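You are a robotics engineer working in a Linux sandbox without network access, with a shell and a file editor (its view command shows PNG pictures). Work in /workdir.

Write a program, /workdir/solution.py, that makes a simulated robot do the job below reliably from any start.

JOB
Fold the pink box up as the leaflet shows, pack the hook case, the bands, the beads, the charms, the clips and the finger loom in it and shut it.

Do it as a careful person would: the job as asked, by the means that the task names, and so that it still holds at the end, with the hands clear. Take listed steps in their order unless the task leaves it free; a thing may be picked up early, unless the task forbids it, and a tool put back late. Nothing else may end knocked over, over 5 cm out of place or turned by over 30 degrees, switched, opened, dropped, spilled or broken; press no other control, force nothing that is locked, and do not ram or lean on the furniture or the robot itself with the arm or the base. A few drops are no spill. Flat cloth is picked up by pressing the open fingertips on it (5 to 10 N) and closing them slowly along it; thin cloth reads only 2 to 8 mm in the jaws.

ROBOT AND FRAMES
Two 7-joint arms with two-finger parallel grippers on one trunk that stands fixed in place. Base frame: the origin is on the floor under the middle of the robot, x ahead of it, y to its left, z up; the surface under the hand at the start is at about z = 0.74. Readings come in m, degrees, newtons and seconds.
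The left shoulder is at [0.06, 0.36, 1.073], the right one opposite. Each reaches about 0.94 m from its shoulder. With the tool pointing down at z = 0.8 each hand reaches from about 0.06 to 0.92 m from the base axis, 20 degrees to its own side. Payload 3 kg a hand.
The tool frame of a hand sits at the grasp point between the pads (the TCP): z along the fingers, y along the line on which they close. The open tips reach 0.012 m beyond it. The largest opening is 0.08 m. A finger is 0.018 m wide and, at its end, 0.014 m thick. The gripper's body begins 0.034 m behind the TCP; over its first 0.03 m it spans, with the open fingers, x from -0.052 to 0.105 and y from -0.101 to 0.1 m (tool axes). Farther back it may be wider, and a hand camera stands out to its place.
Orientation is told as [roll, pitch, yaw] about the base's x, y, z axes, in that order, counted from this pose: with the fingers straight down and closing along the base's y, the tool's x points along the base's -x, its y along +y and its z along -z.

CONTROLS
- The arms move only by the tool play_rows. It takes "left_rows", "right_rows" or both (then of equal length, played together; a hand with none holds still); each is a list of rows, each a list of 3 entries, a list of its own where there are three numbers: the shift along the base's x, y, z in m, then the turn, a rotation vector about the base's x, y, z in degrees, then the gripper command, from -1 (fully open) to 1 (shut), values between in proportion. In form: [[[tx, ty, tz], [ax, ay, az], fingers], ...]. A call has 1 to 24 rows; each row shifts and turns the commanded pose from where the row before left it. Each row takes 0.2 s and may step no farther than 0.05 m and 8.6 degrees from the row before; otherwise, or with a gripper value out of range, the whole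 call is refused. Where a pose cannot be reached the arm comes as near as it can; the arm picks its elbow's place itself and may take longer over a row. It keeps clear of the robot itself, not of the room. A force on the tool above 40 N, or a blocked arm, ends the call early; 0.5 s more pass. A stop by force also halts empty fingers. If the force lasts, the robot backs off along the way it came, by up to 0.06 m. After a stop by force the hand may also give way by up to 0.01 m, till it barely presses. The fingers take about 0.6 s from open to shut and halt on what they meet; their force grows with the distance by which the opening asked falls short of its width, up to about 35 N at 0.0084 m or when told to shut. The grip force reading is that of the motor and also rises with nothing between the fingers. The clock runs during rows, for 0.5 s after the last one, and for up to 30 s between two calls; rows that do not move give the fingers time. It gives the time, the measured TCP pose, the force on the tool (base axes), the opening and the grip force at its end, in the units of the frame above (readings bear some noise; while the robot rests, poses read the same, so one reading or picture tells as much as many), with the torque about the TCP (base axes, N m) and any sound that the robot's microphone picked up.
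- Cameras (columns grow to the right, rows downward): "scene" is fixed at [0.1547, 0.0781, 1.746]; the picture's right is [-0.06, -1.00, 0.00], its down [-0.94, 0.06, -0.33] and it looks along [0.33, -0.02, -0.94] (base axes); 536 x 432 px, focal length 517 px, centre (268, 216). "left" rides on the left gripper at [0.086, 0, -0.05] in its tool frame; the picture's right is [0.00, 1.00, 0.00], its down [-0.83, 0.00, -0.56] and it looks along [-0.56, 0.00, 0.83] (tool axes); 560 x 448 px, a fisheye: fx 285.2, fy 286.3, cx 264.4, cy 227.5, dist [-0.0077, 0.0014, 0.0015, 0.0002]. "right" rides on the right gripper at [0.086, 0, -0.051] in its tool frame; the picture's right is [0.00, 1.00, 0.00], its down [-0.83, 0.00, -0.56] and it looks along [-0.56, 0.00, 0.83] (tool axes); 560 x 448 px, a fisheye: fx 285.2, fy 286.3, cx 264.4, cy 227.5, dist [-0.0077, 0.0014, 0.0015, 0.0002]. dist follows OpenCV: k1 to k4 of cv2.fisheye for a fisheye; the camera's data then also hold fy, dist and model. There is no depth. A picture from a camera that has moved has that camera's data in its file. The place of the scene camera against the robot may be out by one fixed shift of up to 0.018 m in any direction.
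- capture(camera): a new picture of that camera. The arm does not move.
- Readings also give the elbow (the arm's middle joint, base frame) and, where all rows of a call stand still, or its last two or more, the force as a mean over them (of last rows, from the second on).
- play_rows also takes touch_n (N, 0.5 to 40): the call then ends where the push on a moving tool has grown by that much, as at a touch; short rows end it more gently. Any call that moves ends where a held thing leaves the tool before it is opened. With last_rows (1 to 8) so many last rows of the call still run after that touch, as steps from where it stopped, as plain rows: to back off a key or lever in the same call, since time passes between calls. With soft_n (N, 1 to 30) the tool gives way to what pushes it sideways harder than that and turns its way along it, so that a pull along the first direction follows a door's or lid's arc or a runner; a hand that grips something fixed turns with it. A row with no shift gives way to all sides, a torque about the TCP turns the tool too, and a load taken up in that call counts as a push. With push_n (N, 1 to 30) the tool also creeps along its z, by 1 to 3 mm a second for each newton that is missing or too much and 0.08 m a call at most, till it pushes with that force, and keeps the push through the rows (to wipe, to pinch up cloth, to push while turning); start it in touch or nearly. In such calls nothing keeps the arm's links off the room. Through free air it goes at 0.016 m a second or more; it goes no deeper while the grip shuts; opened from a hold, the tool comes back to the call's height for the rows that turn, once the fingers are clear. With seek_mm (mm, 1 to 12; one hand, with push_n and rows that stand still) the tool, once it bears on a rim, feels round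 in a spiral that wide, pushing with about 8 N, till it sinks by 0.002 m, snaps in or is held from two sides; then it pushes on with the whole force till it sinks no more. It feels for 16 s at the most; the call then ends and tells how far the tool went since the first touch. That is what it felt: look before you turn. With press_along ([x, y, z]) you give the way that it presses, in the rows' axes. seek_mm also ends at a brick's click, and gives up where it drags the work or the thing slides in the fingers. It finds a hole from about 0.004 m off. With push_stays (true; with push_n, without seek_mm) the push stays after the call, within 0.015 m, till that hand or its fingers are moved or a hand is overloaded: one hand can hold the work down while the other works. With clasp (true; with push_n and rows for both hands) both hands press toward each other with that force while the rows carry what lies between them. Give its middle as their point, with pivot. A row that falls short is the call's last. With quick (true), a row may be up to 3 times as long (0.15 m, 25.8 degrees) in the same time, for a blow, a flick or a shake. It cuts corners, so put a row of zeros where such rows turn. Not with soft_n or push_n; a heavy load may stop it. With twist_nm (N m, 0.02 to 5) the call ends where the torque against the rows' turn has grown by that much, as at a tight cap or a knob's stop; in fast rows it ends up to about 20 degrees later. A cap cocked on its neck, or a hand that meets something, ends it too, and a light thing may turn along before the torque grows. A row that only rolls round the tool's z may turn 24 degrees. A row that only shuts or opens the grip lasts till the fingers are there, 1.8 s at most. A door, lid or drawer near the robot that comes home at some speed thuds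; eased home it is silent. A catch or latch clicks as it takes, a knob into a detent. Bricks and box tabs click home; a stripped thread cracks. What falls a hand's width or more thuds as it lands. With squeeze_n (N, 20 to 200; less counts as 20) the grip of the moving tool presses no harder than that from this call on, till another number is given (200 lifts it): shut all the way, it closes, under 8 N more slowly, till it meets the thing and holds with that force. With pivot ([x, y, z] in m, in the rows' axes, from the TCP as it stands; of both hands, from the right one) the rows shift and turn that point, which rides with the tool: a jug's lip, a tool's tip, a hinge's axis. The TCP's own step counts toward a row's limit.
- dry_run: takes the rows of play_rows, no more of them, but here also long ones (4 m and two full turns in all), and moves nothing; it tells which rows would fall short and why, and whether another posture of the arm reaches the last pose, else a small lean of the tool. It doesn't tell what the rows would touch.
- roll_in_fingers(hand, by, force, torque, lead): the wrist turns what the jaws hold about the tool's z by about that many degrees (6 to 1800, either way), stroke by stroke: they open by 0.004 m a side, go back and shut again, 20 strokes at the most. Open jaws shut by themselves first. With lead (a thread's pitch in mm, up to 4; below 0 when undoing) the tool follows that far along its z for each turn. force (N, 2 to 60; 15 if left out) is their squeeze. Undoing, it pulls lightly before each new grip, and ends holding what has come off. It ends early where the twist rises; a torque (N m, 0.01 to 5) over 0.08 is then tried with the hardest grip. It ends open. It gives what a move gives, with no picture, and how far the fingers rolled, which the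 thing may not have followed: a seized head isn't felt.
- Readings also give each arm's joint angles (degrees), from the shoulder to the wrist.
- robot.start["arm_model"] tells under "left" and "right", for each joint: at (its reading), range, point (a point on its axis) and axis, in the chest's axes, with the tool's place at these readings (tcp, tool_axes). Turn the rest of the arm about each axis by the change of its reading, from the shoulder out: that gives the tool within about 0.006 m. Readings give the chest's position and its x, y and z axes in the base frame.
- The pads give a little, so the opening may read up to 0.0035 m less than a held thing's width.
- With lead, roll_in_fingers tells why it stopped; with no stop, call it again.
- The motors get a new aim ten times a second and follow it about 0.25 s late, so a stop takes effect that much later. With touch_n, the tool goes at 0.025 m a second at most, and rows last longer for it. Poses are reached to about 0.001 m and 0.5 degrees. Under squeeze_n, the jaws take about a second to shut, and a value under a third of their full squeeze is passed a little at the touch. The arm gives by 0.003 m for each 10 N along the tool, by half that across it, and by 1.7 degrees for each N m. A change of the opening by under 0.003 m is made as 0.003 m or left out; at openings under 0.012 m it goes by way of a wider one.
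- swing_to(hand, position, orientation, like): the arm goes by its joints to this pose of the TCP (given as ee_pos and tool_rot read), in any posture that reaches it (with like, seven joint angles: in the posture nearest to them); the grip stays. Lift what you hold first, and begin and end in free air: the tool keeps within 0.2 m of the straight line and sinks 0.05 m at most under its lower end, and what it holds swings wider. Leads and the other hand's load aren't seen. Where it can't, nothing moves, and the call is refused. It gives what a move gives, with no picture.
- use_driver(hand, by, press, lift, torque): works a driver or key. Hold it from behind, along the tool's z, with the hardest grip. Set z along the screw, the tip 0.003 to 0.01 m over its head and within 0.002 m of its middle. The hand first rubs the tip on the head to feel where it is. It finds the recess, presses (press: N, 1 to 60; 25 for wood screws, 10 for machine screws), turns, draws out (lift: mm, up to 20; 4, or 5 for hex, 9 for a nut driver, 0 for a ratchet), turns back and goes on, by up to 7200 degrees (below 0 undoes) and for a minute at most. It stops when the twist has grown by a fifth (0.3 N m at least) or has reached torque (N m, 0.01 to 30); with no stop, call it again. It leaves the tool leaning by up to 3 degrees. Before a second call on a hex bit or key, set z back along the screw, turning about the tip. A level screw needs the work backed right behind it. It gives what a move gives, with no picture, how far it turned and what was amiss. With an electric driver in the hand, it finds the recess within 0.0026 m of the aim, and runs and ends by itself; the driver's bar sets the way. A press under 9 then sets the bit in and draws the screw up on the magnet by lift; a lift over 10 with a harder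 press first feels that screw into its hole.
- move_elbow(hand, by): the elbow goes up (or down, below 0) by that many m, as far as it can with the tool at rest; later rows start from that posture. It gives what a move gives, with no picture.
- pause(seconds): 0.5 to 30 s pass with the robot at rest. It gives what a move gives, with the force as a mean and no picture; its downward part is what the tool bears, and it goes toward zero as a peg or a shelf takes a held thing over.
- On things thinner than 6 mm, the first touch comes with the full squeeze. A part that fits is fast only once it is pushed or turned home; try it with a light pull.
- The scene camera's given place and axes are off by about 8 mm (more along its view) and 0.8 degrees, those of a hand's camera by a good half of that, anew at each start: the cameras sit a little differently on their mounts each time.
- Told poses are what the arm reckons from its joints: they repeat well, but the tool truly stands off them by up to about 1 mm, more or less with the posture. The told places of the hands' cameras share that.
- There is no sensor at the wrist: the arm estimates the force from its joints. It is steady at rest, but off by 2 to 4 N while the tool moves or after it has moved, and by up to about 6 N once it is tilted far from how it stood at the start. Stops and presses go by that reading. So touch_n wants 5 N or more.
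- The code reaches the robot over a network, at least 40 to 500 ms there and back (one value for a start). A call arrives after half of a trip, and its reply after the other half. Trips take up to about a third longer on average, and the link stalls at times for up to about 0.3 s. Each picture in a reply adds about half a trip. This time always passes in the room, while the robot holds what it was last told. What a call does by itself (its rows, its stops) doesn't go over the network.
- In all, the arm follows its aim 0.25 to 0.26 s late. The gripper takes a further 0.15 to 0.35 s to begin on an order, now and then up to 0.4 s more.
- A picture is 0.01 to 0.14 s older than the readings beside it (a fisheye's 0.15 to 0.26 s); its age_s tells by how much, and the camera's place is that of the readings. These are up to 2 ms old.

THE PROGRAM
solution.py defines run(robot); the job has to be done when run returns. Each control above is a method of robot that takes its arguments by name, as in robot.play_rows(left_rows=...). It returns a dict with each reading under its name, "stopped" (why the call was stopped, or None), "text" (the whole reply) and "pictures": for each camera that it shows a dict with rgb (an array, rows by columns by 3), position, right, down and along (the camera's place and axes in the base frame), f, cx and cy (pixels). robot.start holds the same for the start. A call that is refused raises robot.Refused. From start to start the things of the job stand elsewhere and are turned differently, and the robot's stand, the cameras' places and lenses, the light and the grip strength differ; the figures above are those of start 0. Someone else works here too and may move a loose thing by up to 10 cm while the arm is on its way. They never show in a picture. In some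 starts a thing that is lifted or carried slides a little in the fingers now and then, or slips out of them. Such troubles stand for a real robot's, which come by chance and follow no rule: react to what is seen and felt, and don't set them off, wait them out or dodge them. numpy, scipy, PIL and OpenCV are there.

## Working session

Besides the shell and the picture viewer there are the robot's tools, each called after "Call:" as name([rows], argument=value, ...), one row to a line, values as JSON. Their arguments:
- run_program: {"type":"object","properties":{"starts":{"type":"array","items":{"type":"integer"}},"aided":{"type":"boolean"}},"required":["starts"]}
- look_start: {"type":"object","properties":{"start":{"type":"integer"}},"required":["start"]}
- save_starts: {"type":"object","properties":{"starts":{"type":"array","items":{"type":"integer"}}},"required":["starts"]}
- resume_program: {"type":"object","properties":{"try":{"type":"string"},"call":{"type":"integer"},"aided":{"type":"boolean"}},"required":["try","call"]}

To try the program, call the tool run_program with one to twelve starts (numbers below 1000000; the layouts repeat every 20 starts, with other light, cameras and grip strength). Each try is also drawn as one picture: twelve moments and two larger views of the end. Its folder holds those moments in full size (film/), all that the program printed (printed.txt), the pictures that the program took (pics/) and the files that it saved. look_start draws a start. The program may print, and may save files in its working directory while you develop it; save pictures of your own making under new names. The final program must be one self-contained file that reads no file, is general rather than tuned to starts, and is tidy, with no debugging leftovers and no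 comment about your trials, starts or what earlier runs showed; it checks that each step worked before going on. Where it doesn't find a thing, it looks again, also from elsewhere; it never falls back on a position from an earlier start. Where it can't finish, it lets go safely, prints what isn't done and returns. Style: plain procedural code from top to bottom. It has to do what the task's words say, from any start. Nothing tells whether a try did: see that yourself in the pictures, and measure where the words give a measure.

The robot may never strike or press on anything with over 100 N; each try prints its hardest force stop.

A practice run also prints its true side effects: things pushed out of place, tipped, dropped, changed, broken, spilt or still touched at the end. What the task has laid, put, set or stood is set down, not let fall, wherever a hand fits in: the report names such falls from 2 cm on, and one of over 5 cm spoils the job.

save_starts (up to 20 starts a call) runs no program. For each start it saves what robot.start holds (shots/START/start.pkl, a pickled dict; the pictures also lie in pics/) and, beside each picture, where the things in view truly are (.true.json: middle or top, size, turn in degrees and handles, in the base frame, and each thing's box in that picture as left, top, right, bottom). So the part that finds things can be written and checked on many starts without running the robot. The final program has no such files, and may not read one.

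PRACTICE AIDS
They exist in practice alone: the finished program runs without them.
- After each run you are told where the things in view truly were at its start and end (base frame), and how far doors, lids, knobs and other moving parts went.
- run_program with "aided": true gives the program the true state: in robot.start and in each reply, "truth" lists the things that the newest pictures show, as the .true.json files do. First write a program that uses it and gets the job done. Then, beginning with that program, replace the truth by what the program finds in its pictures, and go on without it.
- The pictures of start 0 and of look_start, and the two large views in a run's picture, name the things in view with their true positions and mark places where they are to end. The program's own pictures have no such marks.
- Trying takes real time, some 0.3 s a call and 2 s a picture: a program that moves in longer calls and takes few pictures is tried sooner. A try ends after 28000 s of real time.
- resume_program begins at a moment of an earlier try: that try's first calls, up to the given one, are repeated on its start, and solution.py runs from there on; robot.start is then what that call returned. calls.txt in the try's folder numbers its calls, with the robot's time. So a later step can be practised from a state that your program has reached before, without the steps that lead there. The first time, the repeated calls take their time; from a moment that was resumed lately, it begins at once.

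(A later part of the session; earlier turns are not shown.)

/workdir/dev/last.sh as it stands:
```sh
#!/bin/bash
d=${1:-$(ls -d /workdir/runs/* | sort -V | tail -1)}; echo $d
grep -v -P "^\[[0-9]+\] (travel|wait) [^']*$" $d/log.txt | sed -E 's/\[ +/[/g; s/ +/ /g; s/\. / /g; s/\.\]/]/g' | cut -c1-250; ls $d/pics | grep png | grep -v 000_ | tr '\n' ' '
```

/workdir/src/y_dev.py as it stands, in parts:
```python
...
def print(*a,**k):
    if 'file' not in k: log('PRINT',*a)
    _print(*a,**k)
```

View /workdir/runs/064_start0/film.png

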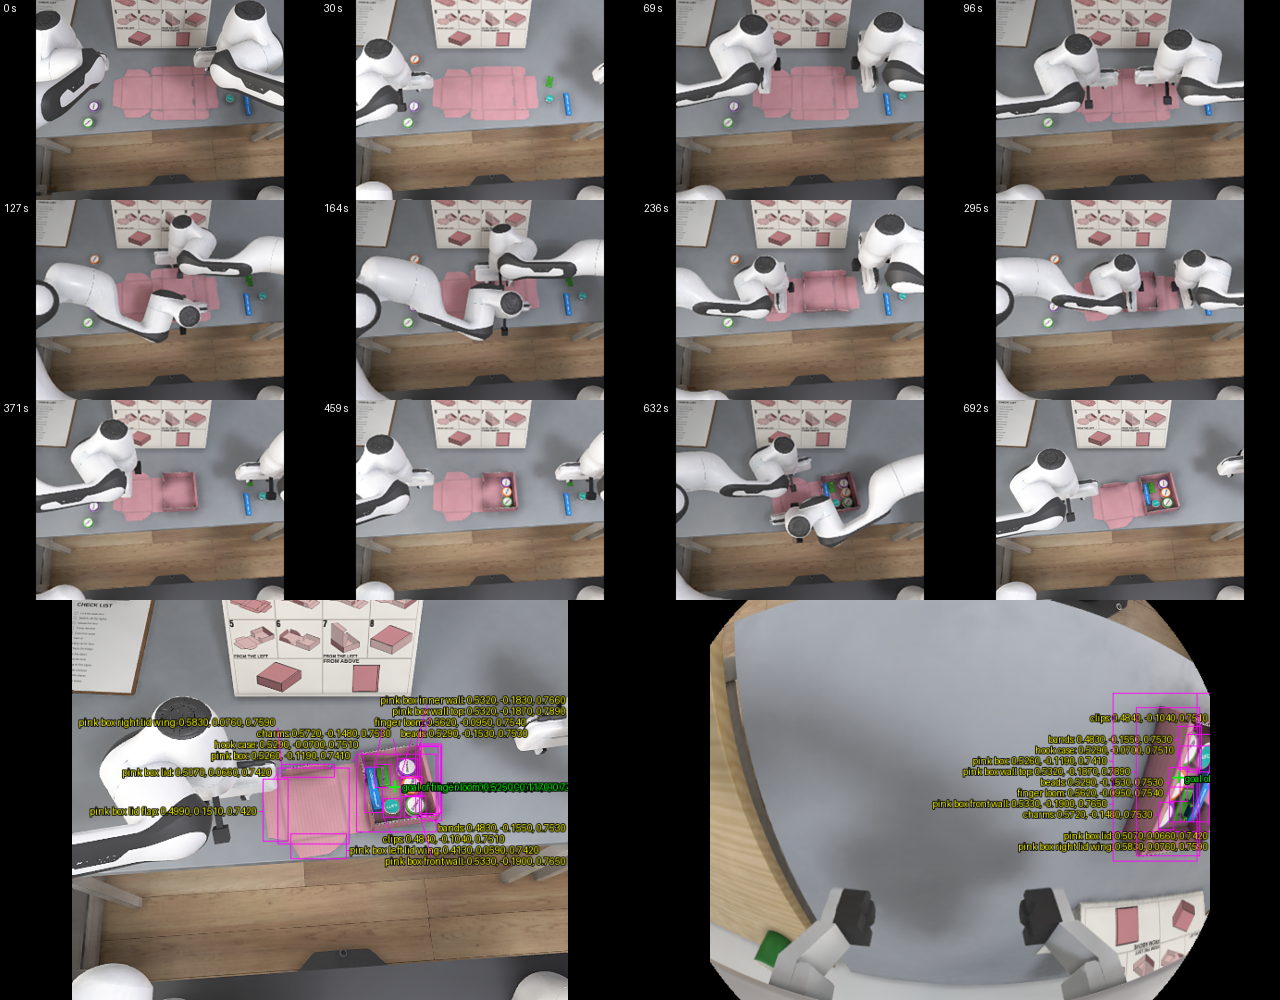

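```bash
cd /workdir; for s in 3 5 17 10 6; do echo == $s; grep -E "STEP|PLACE|SEEN|TILT|PRINT|END|limit|reach" runs/064_start$s/log.txt | sed -E 's/\[ +/[/g; s/ +/ /g; s/\(the readings are from after the stop\)//; s/the force on the tool passed its limit/LIMIT/; s/out of reach, approached as far as the arm can/OOR/; s/; the commanded pose.*//' | cut -c1-210 | grep -v "Trying again: a hand" | head -42; done
```

```text
== 3
[0] STEP 0 t=0
PLACE [486. 35. 0.] edge 336.0 leaflet [800.8 5.4 706.3 414.6] mirror -1
[14] STEP 1 t=22
[54] SEEN [563.4 234.3 15.3] 0.78 err [0.4 1.3] 0.3 
[63] slide_blank<attempt l[-130.1 321.5 3.5] F[0 0 1] g69 f[-69.4 18.1 3.8] F[3 0 0] g70 ['stopped in row 20 (right hand): LIMIT at 40 N 
[67] SEEN [557. 230.2 -4. ] 0.10 err [34. 132.2] -11.0 
[67] SEEN [522.9 99.2 6.5] 0.93 err [-0.1 1.2] -0.5 
[80] SEEN [494.3 40.9 1.7] 0.82 err [0.3 0.9] -0.3 
[86] SEEN [493.7 39.8 1.9] 0.98 err [-0.3 -0.2] -0.1 
[86] STEP 2 t=142
[87] travel<hold_down l[-35.6 132.9 143.2] F[0 0 -1] g72 ['stopped in row 5 (right hand): LIMIT at 40 N  (hand on the other arm)
[91] SEEN [493.3 39.5 1.9] 0.90 err [-0.7 -0.5] -0.1 fasi=-0/0 nesi=-0/0
[106] SEEN [490.2 41.6 2.1] 0.92 err [-0.8 -0.4] 0.1 fasi=51/52 nesi=-1/0
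[122] SEEN [494. 40.6 2.4] 0.91 err [0. -0.4] 0.4 fasi=52/52 nesi=52/52
[130] SEEN [494.1 40.3 2.3] 0.66 err [-0.9 -0.7] 0.3 fasi=85/86 nesi=87/87
[130] STEP 3 t=240
[147] SEEN [494.2 40.2 2.3] 0.75 err [-0.8 -0.8] 0.3 fasi=77/78 nesi=79/79 fabaea=94/92 nebaea=94/92
[164] SEEN [494.3 40.7 2.3] 0.86 err [-0.7 -0.3] 0.3 fasi=76/78 nesi=76/77 fafrea=80/83 nefrea=82/86
[170] SEEN [494.2 40.6 2.6] 0.83 err [-0.8 -0.4] 0.6 fasi=86/86 nesi=88/88
[170] STEP 4 t=329
[189] SEEN [495. 39.3 2.5] 0.86 err [0. -0.7] 0.5 frwa=47/50 wato=38/34
[210] SEEN [496.4 37.3 2.8] 0.77 err [-0.6 0.3] -0.2 fabaea=96/92 nebaea=96/92
[210] STEP 5 t=414
[301] SEEN [496.6 37.2 2.7] 0.77 err [-0.4 0.2] -0.3 
[301] STEP 6 t=571
[309] SEEN [486. 113.4 0.3] 0.75 err [0. 0.4] 0.3 
[310] travel<hold_down f[-46.6 143.1 104. ] F[-1 -2 -1] g70 ['left hand OOR: row 12 (row 12: the arm would meet the other arm; short by 0.028 m and 7.0 degrees)'] fabaea=92 nebaea=91 |[0 0 1] -0 0
[315] travel<catch_edge l[-2. 199. 191.6] F[-1 1 0] g47 ['right hand OOR: row 2 (row 2: the arm would meet the other arm; short by 0.014 m and 8.0 degrees)'] fabaea=92 nebaea=91 |[0 0 1] -0 0
PRINT Trying again: the far wing would not come up from the table.
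[339] SEEN [479.3 117.7 -5.6] 0.80 err [0.3 -0.3] 0.4 fawi=0/-0
[357] SEEN [477.2 117. -5.7] 0.79 err [0.2 -0. ] 0.3 fawi=90/89
[358] travel<hold_down f[25.8 73.6 115.2] F[0 1 -1] g70 ['left hand OOR: row 10 (row 10: the arm would meet the other arm; short by 0.026 m and 7.0 degrees)', 'stopped in row 10 (right hand): LIMIT at 59 N  (ha
[362] SEEN [476.8 117. -5.6] 0.84 err [-0.2 0. ] 0.4 newi=0/0
[363] travel<hold_down f[23.6 74.1 118.9] F[0 -3 2] g70 ['left hand OOR: row 10 (row 10: the arm would meet the other arm; short by 0.033 m and 8.0 degrees)', 'stopped in row 10 (right hand): LIMIT at 62 N  (ha
[367] SEEN [476.9 117. -5.7] 0.78 err [-0.1 -0. ] 0.3 newi=-1/0
[368] travel<hold_down f[23.2 74.3 119.8] F[-2 0 3] g70 ['left hand OOR: row 10 (row 10: the arm would meet the other arm; short by 0.031 m and 8.0 degrees)', 'stopped in row 10 (right hand): LIMIT at 58 N  (ha
[372] SEEN [477.1 116.7 -5.6] 0.79 err [0.1 -0.3] 0.4 newi=0/0
[373] travel<hold_down f[23.5 70.5 117.8] F[0 1 -1] g70 ['left hand OOR: row 9 (row 9: the arm would meet the other arm; short by 0.004 m and 1.0 degrees)', 'stopped in row 10 (right hand): LIMIT at 60 N  (hand
[377] SEEN [477.1 117.1 -5.6] 0.81 err [0.1 0.1] 0.4 newi=-0/0
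PRINT Stopped: the near wing does not stay upright. Not done: folding the wings and the flap, shutting the lid.
END t=742 fasi=89 nesi=89 fafrea=90 nefrea=90 fabaea=92 nebaea=91 frwa=89 wato=88 inwa=91 bawa=0 li=-0 fawi=89 newi=0 fl=0
== 5
[0] STEP 0 t=0
PLACE [536. -35. 0.] edge 386.0 leaflet [762.2 -302.8 806.1 114.8] mirror 1
[14] STEP 1 t=19
[55] SEEN [623.5 -99.9 -1. ] 0.96 err [1.5 1.1] -0.0 
[68] SEEN [553.1 -40.1 -0.3] 0.99 err [1.1 0.9] -0.3 
[81] SEEN [538.1 -35.3 -0.3] 0.96 err [1.1 0.7] -0.3 
[87] SEEN [537.9 -35.2 -0.2] 0.98 err [0.9 0.8] -0.2 
[87] STEP 2 t=116
[88] travel<hold_down l[-34.4 117.2 132.8] F[0 1 -1] g70 ['stopped in row 5 (right hand): LIMIT at 41 N  (hand on the other arm)
[92] SEEN [538. -35.2 -0.3] 0.99 err [1. 0.8] -0.3 fasi=-0/0 nesi=-0/0
[108] SEEN [535.9 -36.7 -0.3] 0.98 err [0.9 1.3] -0.3 fasi=51/51 nesi=-1/0
[126] SEEN [538.4 -36. -0.4] 0.96 err [1.4 1. ] -0.4 fasi=51/51 nesi=51/50
[134] SEEN [538.6 -37. -0.3] 0.74 err [0.6 0. ] -0.3 fasi=84/85 nesi=86/86
[134] STEP 3 t=208
[151] SEEN [538.8 -36.6 -0.3] 0.81 err [0.8 0.4] -0.3 fasi=77/78 nesi=79/80 fabaea=92/90 nebaea=94/92
[168] SEEN [538.7 -36.8 -0.3] 0.95 err [0.7 1.2] -0.3 fasi=75/76 nesi=77/77 fafrea=80/81 nefrea=82/81
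[174] SEEN [539.3 -37. -0.3] 0.93 err [1.3 1. ] -0.3 fasi=85/86 nesi=87/87
[174] STEP 4 t=286
[193] SEEN [539.4 -36.1 -0.4] 0.91 err [1.4 0.9] -0.4 frwa=49/50 wato=35/33
[213] SEEN [539.8 -36.2 -0.4] 0.86 err [0.8 0.8] -0.4 frwa=85/89 wato=82/70
[221] roll_front<attempt f[-1.2 -71.9 53. ] F[-3 0 0] g42 ['stopped in row 5 (right hand): LIMIT at 40 N 
[228] SEEN [540.9 -29.3 -0.5] 0.74 err [0.9 0.7] -0.5 frwa=60/52 wato=96/55
[236] roll_front<attempt f[1.6 -73.4 54.7] F[-2 -1 3] g42 ['stopped in row 7 (right hand): LIMIT at 44 N 
[243] SEEN [542.4 -26.1 -0.6] 0.84 err [0.4 0.9] -0.6 frwa=42/43 wato=84/58
[251] roll_front<attempt f[1.3 -73.6 52.7] F[-2 -3 3] g42 ['stopped in row 7 (right hand): LIMIT at 44 N 
[258] SEEN [545.3 -21.6 -1. ] 0.87 err [1.3 1.4] 0.0 frwa=37/38 wato=80/61
PRINT Stopped: the tabs have not clicked home. Not done: rolling the front wall, packing, folding the wings and the flap, shutting the lid.
END t=450 fasi=82 nesi=87 fafrea=81 nefrea=82 fabaea=90 nebaea=91 frwa=38 wato=61 inwa=23 bawa=-0 li=0 fawi=0 newi=0 fl=0
== 17
[0] STEP 0 t=0
PLACE [480. -35. 0.] edge 332.0 leaflet [728.5 -288. 670. 128. ] mirror 1
[14] STEP 1 t=18
[43] SEEN [505.2 -51.3 1.2] 0.95 err [-0.8 -0.3] 0.2 
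[56] SEEN [484.5 -36.3 0.2] 0.99 err [-1.5 -0.3] 0.2 
[62] SEEN [484.6 -36.2 0.3] 0.98 err [-1.4 -0.2] 0.3 
[62] STEP 2 t=81
[63] travel<hold_down l[-31.7 118.8 134.2] F[1 2 1] g70 ['stopped in row 5 (left hand): LIMIT at 45 N  (hand on the other arm)
[67] SEEN [484.6 -36.3 0.4] 0.96 err [-1.4 -0.3] 0.4 fasi=0/0 nesi=-0/0
[82] SEEN [482. -38. 0.4] 0.95 err [-1. 0.] 0.4 fasi=50/51 nesi=-0/0
[99] SEEN [485.2 -37.1 0.3] 0.96 err [-0.8 -0.1] 0.3 fasi=50/51 nesi=51/50
[107] SEEN [485.4 -37.7 0.2] 0.73 err [-1.6 0.3] 0.2 fasi=83/84 nesi=86/86
[107] STEP 3 t=169
[124] SEEN [485.7 -37.5 0.3] 0.81 err [-1.3 0.5] 0.3 fasi=77/78 nesi=78/79 fabaea=92/90 nebaea=92/92
[141] SEEN [485.6 -37.7 0.4] 0.90 err [-0.4 0.3] 0.4 fasi=74/76 nesi=77/77 fafrea=84/84 nefrea=82/82
[147] SEEN [485.7 -37.3 0.2] 0.90 err [-1.3 -0.3] 0.2 fasi=84/85 nesi=87/86
[147] STEP 4 t=248
[166] SEEN [486.3 -36.2 0.3] 0.89 err [-0.7 -0.2] 0.3 frwa=48/49 wato=35/33
[186] SEEN [486.7 -35.9 0.4] 0.82 err [-0.3 0.1] 0.4 frwa=84/89 wato=82/70
[193] roll_front<attempt f[0.3 -76.7 52.2] F[-1 0 0] g44 ['stopped in row 21 (right hand): LIMIT at 40 N 
[200] SEEN [486.1 -35.5 0.3] 0.78 err [-0.9 -0.5] 0.3 frwa=61/52 wato=91/50
[208] roll_front<attempt f[1.9 -71.2 52.4] F[1 2 0] g44 ['stopped in row 7 (right hand): LIMIT at 43 N 
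[215] SEEN [488.4 -29.3 0.6] 0.90 err [-1.6 0.7] -0.4 frwa=49/52 wato=98/52
[223] roll_front<attempt f[3.6 -74.2 55.1] F[0 -2 6] g44 ['stopped in row 6 (right hand): LIMIT at 43 N 
[230] SEEN [489. -28. 0.3] 0.88 err [-1. 0.] 0.3 frwa=42/44 wato=91/57
PRINT Stopped: the tabs have not clicked home. Not done: rolling the front wall, packing, folding the wings and the flap, shutting the lid.
END t=408 fasi=84 nesi=87 fafrea=84 nefrea=83 fabaea=90 nebaea=92 frwa=44 wato=57 inwa=44 bawa=-0 li=0 fawi=0 newi=0 fl=0
== 10
[0] STEP 0 t=0
PLACE [430 -35 0] edge 236.0 leaflet [676. -104. 676. 316.] mirror 1
[14] STEP 1 t=20
[55] SEEN [379.2 132.1 -22.3] 0.98 err [0.2 1.1] -0.3 
[64] slide_blank<attempt l[3.3 195.3 3.4] F[1 0 7] g70 f[4.3 -114.9 3.3] F[1 -1 2] g70 ['stopped in row 3 (left hand): LIMIT at 40 N 
[68] SEEN [382. 124.9 -21.3] 0.98 err [0. 0.9] -0.3 
[77] slide_blank<attempt l[2.9 194.1 3.5] F[1 1 0] g70 f[6.3 -114.5 3.4] F[-1 0 2] g70 ['stopped in row 3 (left hand): LIMIT at 40 N 
[81] SEEN [385.7 115.7 -20. ] 0.99 err [-0.3 0.7] 0.0 
[90] slide_blank<attempt l[5. 177.3 3.1] F[0 0 2] g70 f[24.1 -131.2 3.4] F[-1 2 3] g70 ['stopped in row 5 (left hand): LIMIT at 40 N 
[94] SEEN [394.2 89.5 -16.6] 1.00 err [0.2 1.5] -0.6 
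[103] slide_blank<attempt l[4.6 185.1 3.7] F[1 1 1] g70 f[15.6 -124.7 3.2] F[-1 1 1] g70 ['stopped in row 5 (left hand): LIMIT at 40 N 
[107] SEEN [401.5 68.3 -13.8] 0.95 err [-0.5 1.3] 0.2 
[116] slide_blank<attempt l[3.9 140.3 3.3] F[2 1 1] g70 f[48.7 -166.7 3.3] F[-1 1 0] g70 ['stopped in row 10 (left hand): LIMIT at 40 N 
[120] SEEN [394.2 47.4 -15.3] 0.09 err [-23.8 40.4] -9.3 
[120] SEEN [417.8 8.2 -6.5] 0.91 err [-0.2 1.2] -0.5 
PRINT Stopped: the blank cannot be slid into place. Not done: laying the blank straight, raising the sides, folding the ears, rolling the front wall, packing, folding the wings and the flap, shutting the lid.
END t=186 fasi=0 nesi=0 fafrea=0 nefrea=0 fabaea=0 nebaea=0 frwa=-0 wato=1 inwa=0 bawa=-0 li=0 fawi=1 newi=0 fl=0
== 6
[0] STEP 0 t=0
PLACE [399.8 -35. 0. ] edge 236.0 leaflet [589.8 -20.8 633.7 396.8] mirror 1
[14] STEP 1 t=19
[54] SEEN [367.9 67.7 -16. ] 0.96 err [-1.1 0.7] -0.0 
[63] slide_blank<attempt l[1.7 173.5 3.6] F[0 0 2] g70 f[27.9 -135. 3.2] F[-1 0 2] g69 ['stopped in row 6 (left hand): LIMIT at 40 N 
[67] SEEN [379.4 36.7 -11. ] 0.96 err [-0.6 -0.3] 0.0 
[76] slide_blank<attempt l[-2.4 140.8 3.5] F[-1 -2 3] g70 f[47.2 -163.8 3.1] F[-1 2 1] g70 ['stopped in row 8 (left hand): LIMIT at 40 N 
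[80] SEEN [393. -17.7 -3.4] 0.97 err [-1. 0.3] -0.4 
[93] SEEN [399.7 -33.9 -0.5] 0.97 err [-1.3 0.1] -0.5 
[99] SEEN [399.7 -33.5 -0.5] 0.97 err [-1.3 0.5] -0.5 
[99] STEP 2 t=136
[100] travel<hold_down l[-36.5 109.5 132.2] F[-1 -1 0] g70 ['left hand OOR: row 5 (row 5: the arm would meet the other arm; short by 0.034 m and 4.0 degrees)', 'stopped in row 5 (right hand): LIMIT at 52 N  (ha
[104] SEEN [399.8 -33.5 -0.5] 0.97 err [-1.2 0.5] -0.5 fasi=0/0 nesi=-0/0
[119] SEEN [396.2 -34.5 -0.4] 0.98 err [-0.8 0.5] -0.4 fasi=52/53 nesi=0/0
[124] travel<catch_edge l[-17. 174.9 174.8] F[-2 -1 1] g20 ['left hand OOR: row 3 (row 3: the arm would meet the other arm; short by 0.007 m and 3.0 degrees)'] |[2 1 1] 0 0
[130] catch_edge<raise_edge l[-17.5 174.9 173.9] F[-1 -1 2] g20 ['left hand OOR: row 1 (row 1: the arm would meet the other arm; short by 0.003 m and 0.0 degrees)'] |[3 1 1] 0 0
[140] travel<catch_edge l[-73.2 140.2 160.7] F[-1 2 3] g20 ['left hand OOR: row 9 (row 9: the arm would meet the other arm; short by 0.007 m and 2.0 degrees)'] |[3 1 1] 0 0
[145] catch_edge<raise_edge l[-73.2 140.3 160.7] F[-1 1 3] g20 ['left hand OOR: row 1 (row 1: the arm would meet the other arm; short by 0.003 m and 0.0 degrees)'] |[3 2 1] 0 0
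PRINT Trying again: the near side would not come up from the table.
[157] SEEN [397.7 -33.7 -0.3] 0.96 err [-0.3 0.3] -0.3 fasi=51/53 nesi=0/0
[162] travel<catch_edge l[-67.3 147.4 200. ] F[-1 0 1] g20 ['left hand OOR: row 13 (row 13: the arm would meet the other arm; short by 0.017 m and 6.0 degrees)'] |[1 0 1] 0 0
[175] travel<catch_edge l[-112.4 117.5 180.4] F[0 0 3] g20 ['left hand OOR: row 9 (row 9: the arm would meet the other arm; short by 0.007 m and 2.0 degrees)'] |[2 1 1] 0 0
PRINT Trying again: the near side would not come up from the table.
[189] SEEN [399. -33.2 -0.3] 0.97 err [0. 0.8] -0.3 fasi=52/53 nesi=-0/0
[194] travel<catch_edge l[-83.4 142.3 211. ] F[-1 -1 3] g20 ['left hand OOR: row 12 (row 12: the arm would meet the other arm; short by 0.015 m and 5.0 degrees)'] |[1 -1 1] 0 0
[200] catch_edge<raise_edge l[-83.4 141.4 210.5] F[-1 -1 2] g20 ['left hand OOR: row 1 (row 1: the arm would meet the other arm; short by 0.003 m and 0.0 degrees)'] |[2 0 1] 0 0
[210] travel<catch_edge l[-127.2 108.6 182.3] F[-3 0 1] g20 ['left hand OOR: row 10 (row 10: the arm would meet the other arm; short by 0.007 m and 2.0 degrees)'] |[3 0 1] 0 0
[215] catch_edge<raise_edge l[-127.2 108.8 182.3] F[-3 -1 1] g20 ['left hand OOR: row 1 (row 1: the arm would meet the other arm; short by 0.003 m and 0.0 degrees)'] |[3 0 1] 0 0
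[216] catch_edge<raise_edge l[-127.1 108.8 182.3] F[-3 -1 1] g20 ['left hand OOR: row 1 (row 1: the arm would meet the other arm; short by 0.003 m and 1.0 degrees)'] |[3 0 1] 0 0
[217] catch_edge<raise_edge l[-127.2 108.8 182.3] F[-3 -1 1] g20 ['left hand OOR: row 1 (row 1: the arm would meet the other arm; short by 0.003 m and 1.0 degrees)'] |[3 0 1] 0 0
PRINT Trying again: the near side would not come up from the table.
[226] SEEN [400.8 -32.5 -0.3] 0.96 err [-0.2 0.5] -0.3 fasi=51/52 nesi=-0/0
[231] travel<catch_edge l[-87.6 145.3 220.2] F[0 0 2] g20 ['left hand OOR: row 11 (row 11: the arm would meet the other arm; short by 0.013 m and 4.0 degrees)'] |[1 -1 1] 0 0
[237] catch_edge<raise_edge l[-88.1 145.5 219.5] F[1 0 2] g20 ['left hand OOR: row 1 (row 1: the arm would meet the other arm; short by 0.003 m and 0.0 degrees)'] |[2 -1 1] 0 0
[238] catch_edge<raise_edge l[-88.1 145.5 219.5] F[1 0 2] g20 ['left hand OOR: row 1 (row 1: the arm would meet the other arm; short by 0.003 m and 1.0 degrees)'] |[2 -1 1] 0 0
[239] catch_edge<raise_edge l[-88.1 145.5 219.5] F[1 0 2] g20 ['left hand OOR: row 1 (row 1: the arm would meet the other arm; short by 0.003 m and 1.0 degrees)'] |[2 -1 1] 0 0
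[240] catch_edge<raise_edge l[-88.1 145.6 219.5] F[1 0 2] g20 ['left hand OOR: row 1 (row 1: the arm would meet the other arm; short by 0.003 m and 1.0 degrees)'] |[2 -1 1] 0 0
[249] travel<catch_edge l[-130. 115.8 196.4] F[0 -1 3] g20 ['left hand OOR: row 9 (row 9: the arm would meet the other arm; short by 0.007 m and 2.0 degrees)'] |[2 0 1] 0 0
[254] catch_edge<raise_edge l[-130. 115.9 196.5] F[0 -1 3] g20 ['left hand OOR: row 1 (row 1: the arm would meet the other arm; short by 0.003 m and 0.0 degrees)'] |[3 1 1] 0 0
PRINT Trying again: the near side would not come up from the table.
[266] SEEN [402.2 -32.4 -0.3] 0.96 err [-0.8 0.6] -0.3 fasi=51/52 nesi=-1/0
PRINT Stopped: the near side is not raised. Not done: raising the sides, folding the ears, rolling the front wall, packing, folding the wings and the flap, shutting the lid.
```

```bash
cd /workdir; dev/last.sh runs/064_start10 | sed -n '/^\[5[5-9]\]/,/^\[68\]/p' | head -24; echo; dev/last.sh runs/064_start5 | sed -n '/^\[193\]/,/^\[228\]/p' | cut -c1-200; echo;  dev/last.sh runs/064_start0 | sed -n '/^\[164\]/,/^\[184\]/p' | cut -c1-200
```

```text
[55] cap left |[0 -1 1] 0 0
[55] SEEN [379.2 132.1 -22.3] 0.98 err [0.2 1.1] -0.3 
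[56] travel<hold_down f[-0.5 -110.4 30.7] F[-1 0 1] g70 |[0 -1 1] 0 0
[57] travel<hold_down f[-0.8 -110.3 10.4] F[-1 2 2] g70 |[0 -1 1] 0 0
[58] hold_down<slide_blank f[-0.5 -109.9 2.9] F[0 -4 19] g70 |[0 -1 1] 0 0
[59] hold_down<slide_blank f[-0.4 -109.9 2.9] F[0 -4 19] g70 |[0 -1 1] 0 0
[60] travel<hold_down l[1.8 200.2 30.7] F[0 1 2] g70 |[0 -1 1] 0 0
[61] travel<hold_down l[1.3 199.8 10.6] F[1 1 2] g70 |[0 -1 1] 0 0
[62] hold_down<slide_blank l[1.2 200 3 ] F[-2 1 21] g70 |[0 -1 1] 0 0
[63] hold_down<slide_blank l[1.3 200 3 ] F[-2 1 21] g70 |[0 -1 1] 0 0
[64] slide_blank<attempt l[3.3 195.3 3.4] F[1 0 7] g70 f[4.3 -114.9 3.3] F[1 -1 2] g70 ['stopped in row 3 (left hand): the force on the tool passed its limit at 40 N (the readings are from after the stop); the commanded pose is now the measured one']
PRINT Trying again: a hand ran into something.
[65] attempt<place_blank l[3 195.6 17 ] F[0 -1 0] g70 f[4.8 -114.2 18.3] F[-1 1 0] g70 |[6 -6 2] 1 0
[66] travel<pictures f[0 -149.8 189.7] F[-1 1 0] g80 l[0.2 200.6 189.6] F[0 1 0] g80 |[6 -6 2] 1 0
[67] cap right |[6 -6 2] 1 0
[68] cap left |[6 -6 2] 1 0

[193] cap left |[-1 0 1] 0 0
[193] SEEN [539.4 -36.1 -0.4] 0.91 err [1.4 0.9] -0.4 frwa=49/50 wato=35/33
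[194] travel<hold_down l[-0.9 165.4 30.2] F[0 1 0] g70 |[-1 -1 1] 0 0
[195] travel<hold_down l[-1.2 165.7 10.3] F[0 1 1] g70 |[-1 -1 1] 0 0
[196] hold_down<roll_front l[-0.5 165.9 4.3] F[-4 4 18] g70 |[-1 -1 2] 0 0
[197] hold_down<roll_front l[-0.5 166 4.3] F[-3 5 18] g70 |[-1 -1 2] 0 0
[198] travel<roll_front f[-0.6 -154.4 76 ] F[-3 0 -2] g45 |[-1 -1 2] 0 0
[199] travel<roll_front f[-1.3 -154.4 56.1] F[-3 1 1] g45 |[-1 -1 2] 0 0
[200] roll_front<attempt f[-0.8 -71.1 48.9] F[-2 -1 7] g42 fafrea=93 nefrea=92 frwa=87 wato=64 inwa=10 |[-1 -1 1] 0 0
[201] roll_front<attempt f[-1.1 -54.4 28.8] F[-1 -1 5] g39 fafrea=92 nefrea=92 frwa=91 wato=98 inwa=24 |[-1 -1 1] 0 0
[202] wait<roll_front fafrea=90 nefrea=90 frwa=91 wato=98 inwa=24 |[-1 -1 1] 0 0
[203] roll_front<attempt f[-1.5 -58.2 8.7] F[0 3 3] g30 fafrea=90 nefrea=90 frwa=90 wato=98 inwa=54 |[-1 -1 2] 0 0
[204] roll_front<attempt f[-1.4 -65.4 8.3] F[-1 1 0] g16 fafrea=90 nefrea=90 frwa=89 wato=75 inwa=95 |[-1 -1 2] 0 1
[205] roll_front<attempt f[-1.4 -68.9 7.8] F[0 -1 1] g9 fafrea=90 nefrea=90 frwa=90 wato=71 inwa=109 |[0 -1 2] 0 0
[206] grip<roll_front f[-1.4 -68.9 7.8] F[0 -1 1] g9 fafrea=90 nefrea=90 frwa=90 wato=71 inwa=109 |[0 -1 2] 0 0
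[207] grip<roll_front f[-1.7 -68.9 8 ] F[0 0 1] g30 fafrea=90 nefrea=90 frwa=90 wato=70 inwa=106 |[0 -1 2] 0 0
[208] travel<lock_front f[-1.8 -64.8 75 ] F[0 1 2] g60 fafrea=90 nefrea=90 frwa=90 wato=70 inwa=105 |[0 -1 2] 0 0
[209] travel<lock_front f[-1.9 -65.1 54.9] F[-2 1 2] g60 fafrea=90 nefrea=90 frwa=90 wato=70 inwa=105 |[0 -1 2] 0 0
[210] lock_front<attempt f[-1.2 -64.8 52.2] F[-8 -7 33] g60 fafrea=91 nefrea=90 frwa=91 wato=70 inwa=106 |[0 -1 1] 0 0
[211] travel<pictures f[-1.7 -150.1 188.4] F[-1 0 0] g80 l[-0.5 201.2 189.3] F[-1 1 0] g80 fafrea=90 nefrea=90 frwa=89 wato=70 inwa=105 |[0 -1 2] 0 0
[212] cap right fafrea=90 nefrea=90 frwa=89 wato=70 inwa=105 |[0 -1 2] 0 0
[213] cap left fafrea=90 nefrea=90 frwa=89 wato=70 inwa=105 |[0 -1 2] 0 0
[213] SEEN [539.8 -36.2 -0.4] 0.86 err [0.8 0.8] -0.4 frwa=85/89 wato=82/70
[214] travel<hold_down l[-0.2 166.1 30.7] F[0 2 0] g70 wato=70 |[-1 -1 2] 0 0
[215] travel<hold_down l[-0.4 165.8 10.8] F[0 3 -1] g70 wato=70 |[-1 -1 2] 0 0
[216] hold_down<roll_front l[-0.2 166 4.1] F[-3 6 16] g70 wato=70 |[-1 -1 2] 0 0
[217] hold_down<roll_front l[-0.2 166 4.1] F[-3 6 16] g70 wato=70 |[-1 -1 2] 0 0
[218] travel<roll_front f[-2 -153.5 75.6] F[-3 -2 -1] g42 frwa=89 wato=69 inwa=100 |[-1 -1 2] 0 0
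[219] travel<roll_front f[-1.4 -154 55 ] F[-3 -1 -1] g42 frwa=52 wato=54 inwa=60 |[-1 -1 2] 0 0
[220] roll_front<attempt f[-2 -74.5 53.8] F[-10 -14 22] g42 fafrea=86 frwa=64 wato=54 inwa=57 |[-1 -1 1] 0 0
[221] roll_front<attempt f[-1.2 -71.9 53 ] F[-3 0 0] g42 ['stopped in row 5 (right hand): the force on the tool passed its limit at 40 N (the readings are from after the stop); the commanded pose is n
PRINT Trying again: a hand ran into something.
[222] attempt<fold_front l[0.5 166 19.1] F[1 2 0] g70 f[-1 -72.1 69 ] F[-3 0 -2] g39 frwa=52 wato=54 inwa=57 |[0 7 2] 0 0
[223] travel<lock_front f[-0.5 -65.3 77.2] F[-1 -1 1] g60 frwa=52 wato=54 inwa=57 |[0 7 2] 0 0
[224] travel<lock_front f[-0.6 -65.5 56.9] F[-1 0 0] g60 frwa=52 wato=55 inwa=58 |[0 7 1] 0 0
[225] lock_front<attempt f[-0.3 -62.9 50.3] F[-6 4 22] g60 fafrea=88 nefrea=88 frwa=54 wato=55 inwa=67 |[0 7 2] 0 0
[226] travel<pictures f[-0.7 -150.8 190.6] F[0 0 0] g80 l[-0.8 200 189.2] F[1 2 -1] g80 fafrea=84 frwa=52 wato=55 inwa=60 |[0 6 2] 0 0
[227] cap right fafrea=84 frwa=52 wato=55 inwa=60 |[0 6 2] 0 0
[228] cap left fafrea=84 frwa=52 wato=55 inwa=60 |[0 6 2] 0 0

[164] cap left |[1 1 1] 1 0
[164] SEEN [539.3 -36.5 -1.6] 0.90 err [0.3 0.5] -0.6 frwa=48/50 wato=35/32
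[165] travel<hold_down l[1.6 164.3 30.9] F[1 0 -1] g70 |[0 -1 1] 1 0
[166] travel<hold_down l[1.2 164.4 10.7] F[3 0 1] g70 |[0 -1 1] 1 0
[167] hold_down<roll_front l[1.6 164.4 4 ] F[0 4 15] g70 |[0 -1 2] 1 0
[168] hold_down<roll_front l[1.6 164.5 4 ] F[0 4 16] g70 |[0 -1 2] 1 0
[169] travel<roll_front f[0.8 -153.6 76.4] F[2 -1 1] g44 |[0 -1 2] 1 0
[170] travel<roll_front f[1.1 -154.1 55.4] F[0 -1 -2] g44 |[0 -1 2] 1 0
[171] roll_front<attempt f[1.3 -70.6 48.3] F[0 -2 4] g44 fafrea=93 nefrea=91 frwa=87 wato=62 inwa=8 |[1 -1 1] 1 0
[172] roll_front<attempt f[1.1 -54 28.7] F[1 -3 7] g40 fafrea=92 nefrea=93 frwa=91 wato=98 inwa=19 |[1 -1 1] 1 0
[173] wait<roll_front fafrea=91 nefrea=91 frwa=91 wato=98 inwa=20 |[1 -1 1] 1 0
[174] roll_front<attempt f[1.1 -58.8 9.9] F[1 0 4] g30 fafrea=90 nefrea=90 frwa=90 wato=98 inwa=53 |[1 -1 1] 1 0
[175] roll_front<attempt f[1.2 -65.6 8.9] F[3 2 2] g17 fafrea=90 nefrea=90 frwa=89 wato=77 inwa=92 |[1 -1 1] 1 0
[176] roll_front<attempt f[1.4 -69.3 8.9] F[3 -2 4] g9 fafrea=90 nefrea=90 frwa=90 wato=72 inwa=108 |[1 -1 1] 1 0
[177] grip<roll_front f[1.4 -69.3 8.9] F[3 -2 4] g9 fafrea=90 nefrea=90 frwa=90 wato=72 inwa=108 |[1 -1 1] 1 0
[178] grip<roll_front f[1 -69.4 9 ] F[3 1 0] g30 fafrea=90 nefrea=90 frwa=90 wato=77 inwa=102 |[1 -1 2] 1 0
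[179] travel<lock_front f[0.9 -64.4 75.3] F[2 0 1] g60 fafrea=90 nefrea=90 frwa=90 wato=78 inwa=100 |[1 -1 2] 1 0
[180] travel<lock_front f[1.3 -64.9 54.8] F[-2 -1 1] g60 fafrea=90 nefrea=90 frwa=90 wato=79 inwa=100 |[1 -1 2] 1 0
[181] lock_front<attempt f[0.8 -63.8 49 ] F[-3 -4 26] g60 ['heard: click, click'] fafrea=91 nefrea=91 frwa=91 wato=88 inwa=91 |[1 -1 1] 1 0
[182] travel<pictures f[0.4 -149.7 188.4] F[1 0 -1] g80 l[1 199 189.5] F[2 1 0] g80 |[1 0 2] 1 0
[183] cap right |[1 0 2] 1 0
[184] cap left |[1 0 2] 1 0
```

View /workdir/runs/064_start6/film.png

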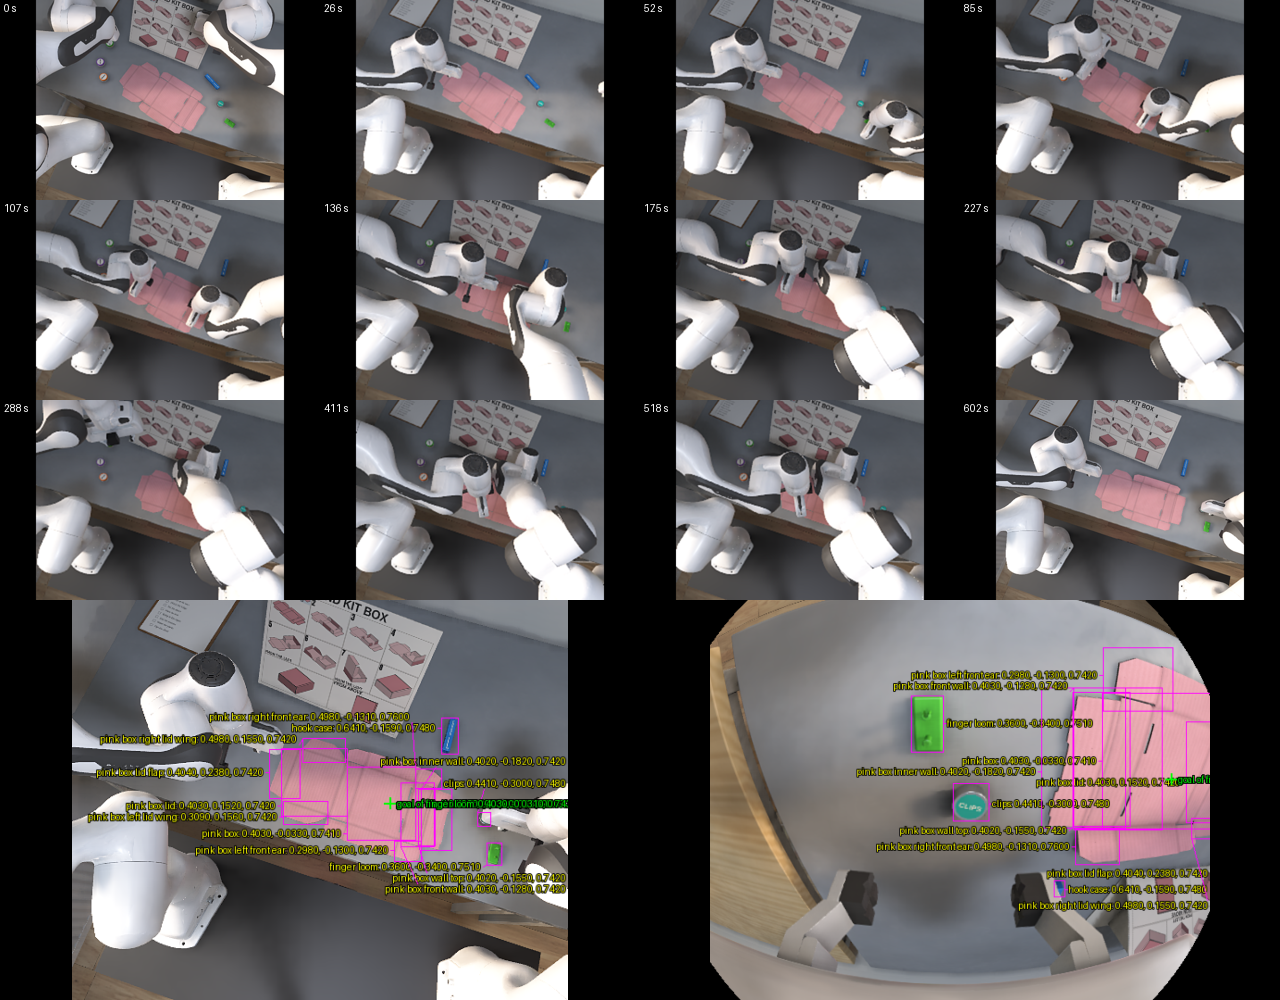

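```bash
cd /workdir; cat dev/jo.py; cat dev/arm.py; python3 - <<'E'
import json,numpy as np
for s,lo,hi,st in ((6,0,125,3),):
  for l in open(f'/workdir/runs/064_start{s}/joints.txt'):
    r=json.loads(l)
    if lo<=r['n']<=hi and (r['n']%st==0 or 90<r['n']<104): print(r['n'],'R',np.round(np.array(r['right_ee_pos'])*1000).astype(int),np.round(r['right_tool_rot']).astype(int),np.round(r['right_joint angles']).astype(int),np.round(np.array(r['right_elbow'])*1000).astype(int),' L',np.round(r['left_joint angles']).astype(int))
E
```

```text
import json,numpy as np,sys
np.set_printoptions(suppress=True,linewidth=200)
L=[json.loads(l) for l in open(f'{sys.argv[1]}/joints.txt')]
k=int(sys.argv[2]) if len(sys.argv)>2 else 3
for d in L[::k]:
    print(d['n'],*[f"{a[0]} {np.round(np.array(d[a+'_ee_pos'])*1000).astype(int)} {np.round(d[a+'_joint angles']).astype(int)} e{np.round(np.array(d[a+'_elbow'])*1000).astype(int)}".replace('  ',' ').replace('  ',' ') for a in ('right','left')])
import numpy as np, pickle, sys
sys.path.insert(0,'/workdir/src')
exec(open('/workdir/src/a_core.py').read()); exec(open('/workdir/src/c_fold.py').read())
M=pickle.load(open('/workdir/shots/0/start.pkl','rb'))['arm_model']
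CH=np.array([0,0,1073.])
def fk(arm,q):
    m=M[arm]; R=np.eye(3); t=np.zeros(3); pts=[]; axs=[]
    for i in range(7):
        p=np.array(m['point'][i])*1000+CH; a=np.array(m['axis'][i]); a=a/np.linalg.norm(a)
        pts.append(R@p+t); axs.append(R@a)
        Ri=Rotation.from_rotvec(a*np.radians(q[i]-m['at'][i])).as_matrix()
        t=t+R@(p-Ri@p); R=R@Ri
    return R@(np.array(m['tcp'])*1000+CH)+t, R@np.array(m['tool_axes']).T, np.array(pts), np.array(axs)
def ik(arm,tcp,A,q0=None):
    q=np.array(M[arm]['at'],float) if q0 is None else q0.copy(); rest=np.array([0,-5,0,135,0,50,0.])
    for it in range(60):
        p,R,pts,axs=fk(arm,q)
        e=np.r_[(tcp-p)/1000,Rotation.from_matrix(A@R.T).as_rotvec()*0.3]
        J=np.vstack([np.cross(axs,p-pts).T/1000,axs.T*0.3])
        Jp=J.T@np.linalg.inv(J@J.T+1e-5*np.eye(6))
        d=Jp@e; d*=min(1,0.15/(np.abs(d).max()+1e-9))
        q+=np.degrees(d)
        if np.linalg.norm(e)<1e-4: break
    return q
def caps(arm,q):
    p,R,P,A=fk(arm,q); x,y,z=R.T; tip=p+12*z; w=P[4]; f=A[4]; s=A[5]
    C={'fore':(w-310*f,w-210*f,60),'strip':(w-200*f+80*s,w-60*f+80*s,28),'wrist':(w-20*s,w+65*s,52),
       'l7':(p-230*z,p-130*z,50),'l6':(w,p-207*z,50),
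       'body':(p-66*z-70*y,p-66*z+70*y,33),'back':(p-60*z-32*x,p-100*z-32*x,22),'cam':(p-58*z+30*x,p-58*z+82*x,24),
       'f1':(tip-9*z,p-34*z,14),'elbow':(P[3]-50*A[3],P[3]+50*A[3],65)}
    return C
def segd(a,b,c,d):
    t=np.linspace(0,1,12)[:,None]; X=a+t*(b-a); Y=c+t*(d-c)
    return np.linalg.norm(X[:,None]-Y[None],axis=2).min()
def config(**poses):
    C={};Q={}
    for h,(tip,tilt,gap) in poses.items():
        A=S['axes']@tilt@DOWN@S['flip']; arm=S['arm'][h]
        Q[h]=ik(arm,to_world(tip)-12*A[:,2],A); C[h]=caps(arm,Q[h])
    best=min((segd(a[0],a[1],b[0],b[1])-a[2]-b[2],n,k) for n,a in C['front'].items() for k,b in C['lid'].items())
    return best,Q
def clear(name,**poses):
    out=[]
    for x,y,m in ((547,-35,1),(350,0,1),(580,0,1),(450,50,1),(450,0,-1),(560,50,-1)):
        set_frame(x,y,0,m); b,Q=config(**poses); out.append(f"{b[0]:.0f}{b[1][:2]}/{b[2][:2]}")
    print(name,' '.join(out))
3 R [ 421 -170  982] [0 0 0] [-78  53 108 147 -54  69  68] [ 186 -575 1284]  L [-78  53 109 147 -54  69  68]
6 R [ 420 -200 1002] [ 0  0 90] [-77  71 111 146 -63  85 -19] [ 199 -626 1203]  L [-78  71 111 147 -63  84 -19]
9 R [ 400 -420 1002] [ 0  0 90] [-115   83  114  154  -65   94  -49] [  -2 -673 1145]  L [-115   83  114  154  -65   94  -49]
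12 R [ 471 -420  982] [0 0 0] [-108   63  106  144  -62   77   37] [  49 -643 1235]  L [-108   64  106  144  -62   78   37]
15 R [ 471 -420  982] [0 0 0] [-108   63  106  144  -62   77   37] [  49 -643 1235]  L [-107   63  104  163  -69   68   55]
18 R [ 540 -113  782] [ 0  0 57] [-42  71  70 121 -83  64  17] [ 340 -509 1151]  L [-107   63  104  163  -69   68   55]
24 R [ 641 -159  784] [0 0 0] [-39  70  66 106 -76  63  59] [ 348 -495 1147]  L [-107   63  104  163  -69   68   55]
27 R [ 641 -160  786] [0 0 0] [-39  70  66 106 -76  63  59] [ 347 -495 1149]  L [-107   63  104  163  -69   68   55]
30 R [ 353 -250  783] [ 0  0 72] [-28  14  33 164 -61   9  -7] [ 208 -388 1363]  L [-107   63  104  163  -69   68   55]
36 R [ 361 -340  784] [0 0 0] [ -7   8   4 170 -21   2  19] [ 187 -369 1374]  L [-107   63  104  163  -69   68   55]
39 R [ 362 -340  787] [0 0 0] [-11   8   7 170 -25   2  21] [ 184 -373 1375]  L [-107   63  104  163  -69   68   55]
42 R [ 434 -182  783] [0 0 0] [ -6  20  25 150 -34  14  50] [ 240 -346 1345]  L [-107   63  104  163  -69   68   55]
48 R [ 442 -300  785] [0 0 0] [-20  16  21 155 -31  11  32] [ 222 -385 1355]  L [-107   63  104  163  -69   68   55]
51 R [ 441 -301  787] [0 0 0] [-20  16  22 156 -30  11  31] [ 219 -385 1357]  L [-107   63  104  163  -69   68   55]
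57 R [338 -38 755] [ 0  0 74] [ 16  27  24 145 -47  14  10] [ 254 -269 1320]  L [-88  72 103 152 -70  80 -42]
60 R [338 -38 755] [ 0  0 74] [ 16  27  24 145 -47  14  10] [ 254 -268 1320]  L [-77  74  71 149 -98  66 -35]
63 R [357 -70 755] [ 0  0 79] [ 11  26  24 147 -49  13   1] [ 258 -288 1322]  L [-72  76  70 148 -99  67 -26]
69 R [358 -72 761] [ 0  0 79] [  7  26  27 147 -49  15   1] [ 257 -297 1326]  L [-88  74 103 152 -71  81 -41]
72 R [359 -71 755] [ 0  0 79] [  9  27  25 146 -51  14   2] [ 262 -293 1321]  L [-74  74  74 150 -95  68 -26]
75 R [359 -71 755] [ 0  0 79] [  9  27  25 146 -51  14   2] [ 262 -293 1321]  L [-72  75  70 148 -99  66 -25]
78 R [ 350 -110  942] [ 0  0 79] [ -9 -25  54 156  30  43 -61] [ -18 -280 1380]  L [-82  76 103 152 -72  84 -31]
81 R [ 386 -128  782] [ 0  0 86] [ -9  22  34 151 -49  16 -15] [ 245 -341 1342]  L [-82  76 103 152 -72  84 -31]
84 R [ 387 -128  755] [ 0  0 86] [ -3  27  27 148 -56  14 -10] [ 269 -333 1323]  L [-82  76 103 152 -72  84 -31]
87 R [ 387 -128  755] [ 0  0 86] [ -3  27  27 148 -56  14 -10] [ 269 -333 1322]  L [ -64   78   70  147 -100   69  -11]
90 R [ 400 -146  771] [ 0  0 90] [-10  24  32 150 -51  15 -20] [ 256 -350 1334]  L [-62  78  73 148 -98  71  -6]
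91 R [ 400 -184  942] [ 0  0 90] [-24 -26  55 156  31  44 -86] [   1 -259 1378]  L [-70  75 102 150 -72  83 -10]
94 R [ 389 -104  901] [ 0  0 44] [-40 -22  83 151  38  38 -33] [  28 -225 1369]  L [-68  71  95 151 -76  76  36]
97 R [ 369 -104  921] [ 0  0 -1] [-34 -36  78 152  49  49   5] [ -38 -198 1339]  L [-72  66 100 154 -70  73  81]
100 R [ 369 -120  916] [1 0 1] [-33 -35  76 154  50  47   2] [ -36 -204 1343]  L [-56  61  91 153 -87  62 100]
101 R [ 368 -118  931] [0 0 0] [-30 -37  73 153  49  50   3] [ -47 -205 1340]  L [-56  60  94 152 -83  64  99]
102 R [ 398 -181  942] [ 0  0 89] [-20 -24  52 157  29  42 -82] [   4 -270 1382]  L [-72  73 102 150 -72  80 -12]
105 R [ 398 -181  942] [ 0  0 89] [-20 -24  52 157  29  42 -82] [   3 -270 1382]  L [ -23   83   76  140 -118   89  119]
108 R [ 398 -181  942] [ 0  0 89] [-20 -24  52 157  29  42 -82] [   3 -270 1382]  L [ -23   86   73  139 -123   88  119]
111 R [543 -31 754] [-2 -5  5] [-100  -50  138  115   55   33   -4] [ 165  -92 1228]  L [ -23   87   73  139 -124   89  119]
114 R [532 -34 761] [-1  4 -1] [-103  -48  137  113   52   44    2] [ 177 -103 1237]  L [ -23   87   73  139 -123   89  119]
117 R [ 398 -182  942] [ 0  0 89] [-102   26  126  156  -32   43  -38] [ 107 -465 1379]  L [-70  82 102 150 -77  89 -10]
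120 R [435 -34 784] [-1 22 -1] [-100  -40  137  120   47   60    5] [ 160 -126 1278]  L [-70  82 102 150 -77  89 -10]
123 R [436 -33 757] [ 0 22 -1] [-103  -43  140  119   50   58    3] [ 169 -117 1262]  L [-70  82 102 150 -77  89 -10]
```

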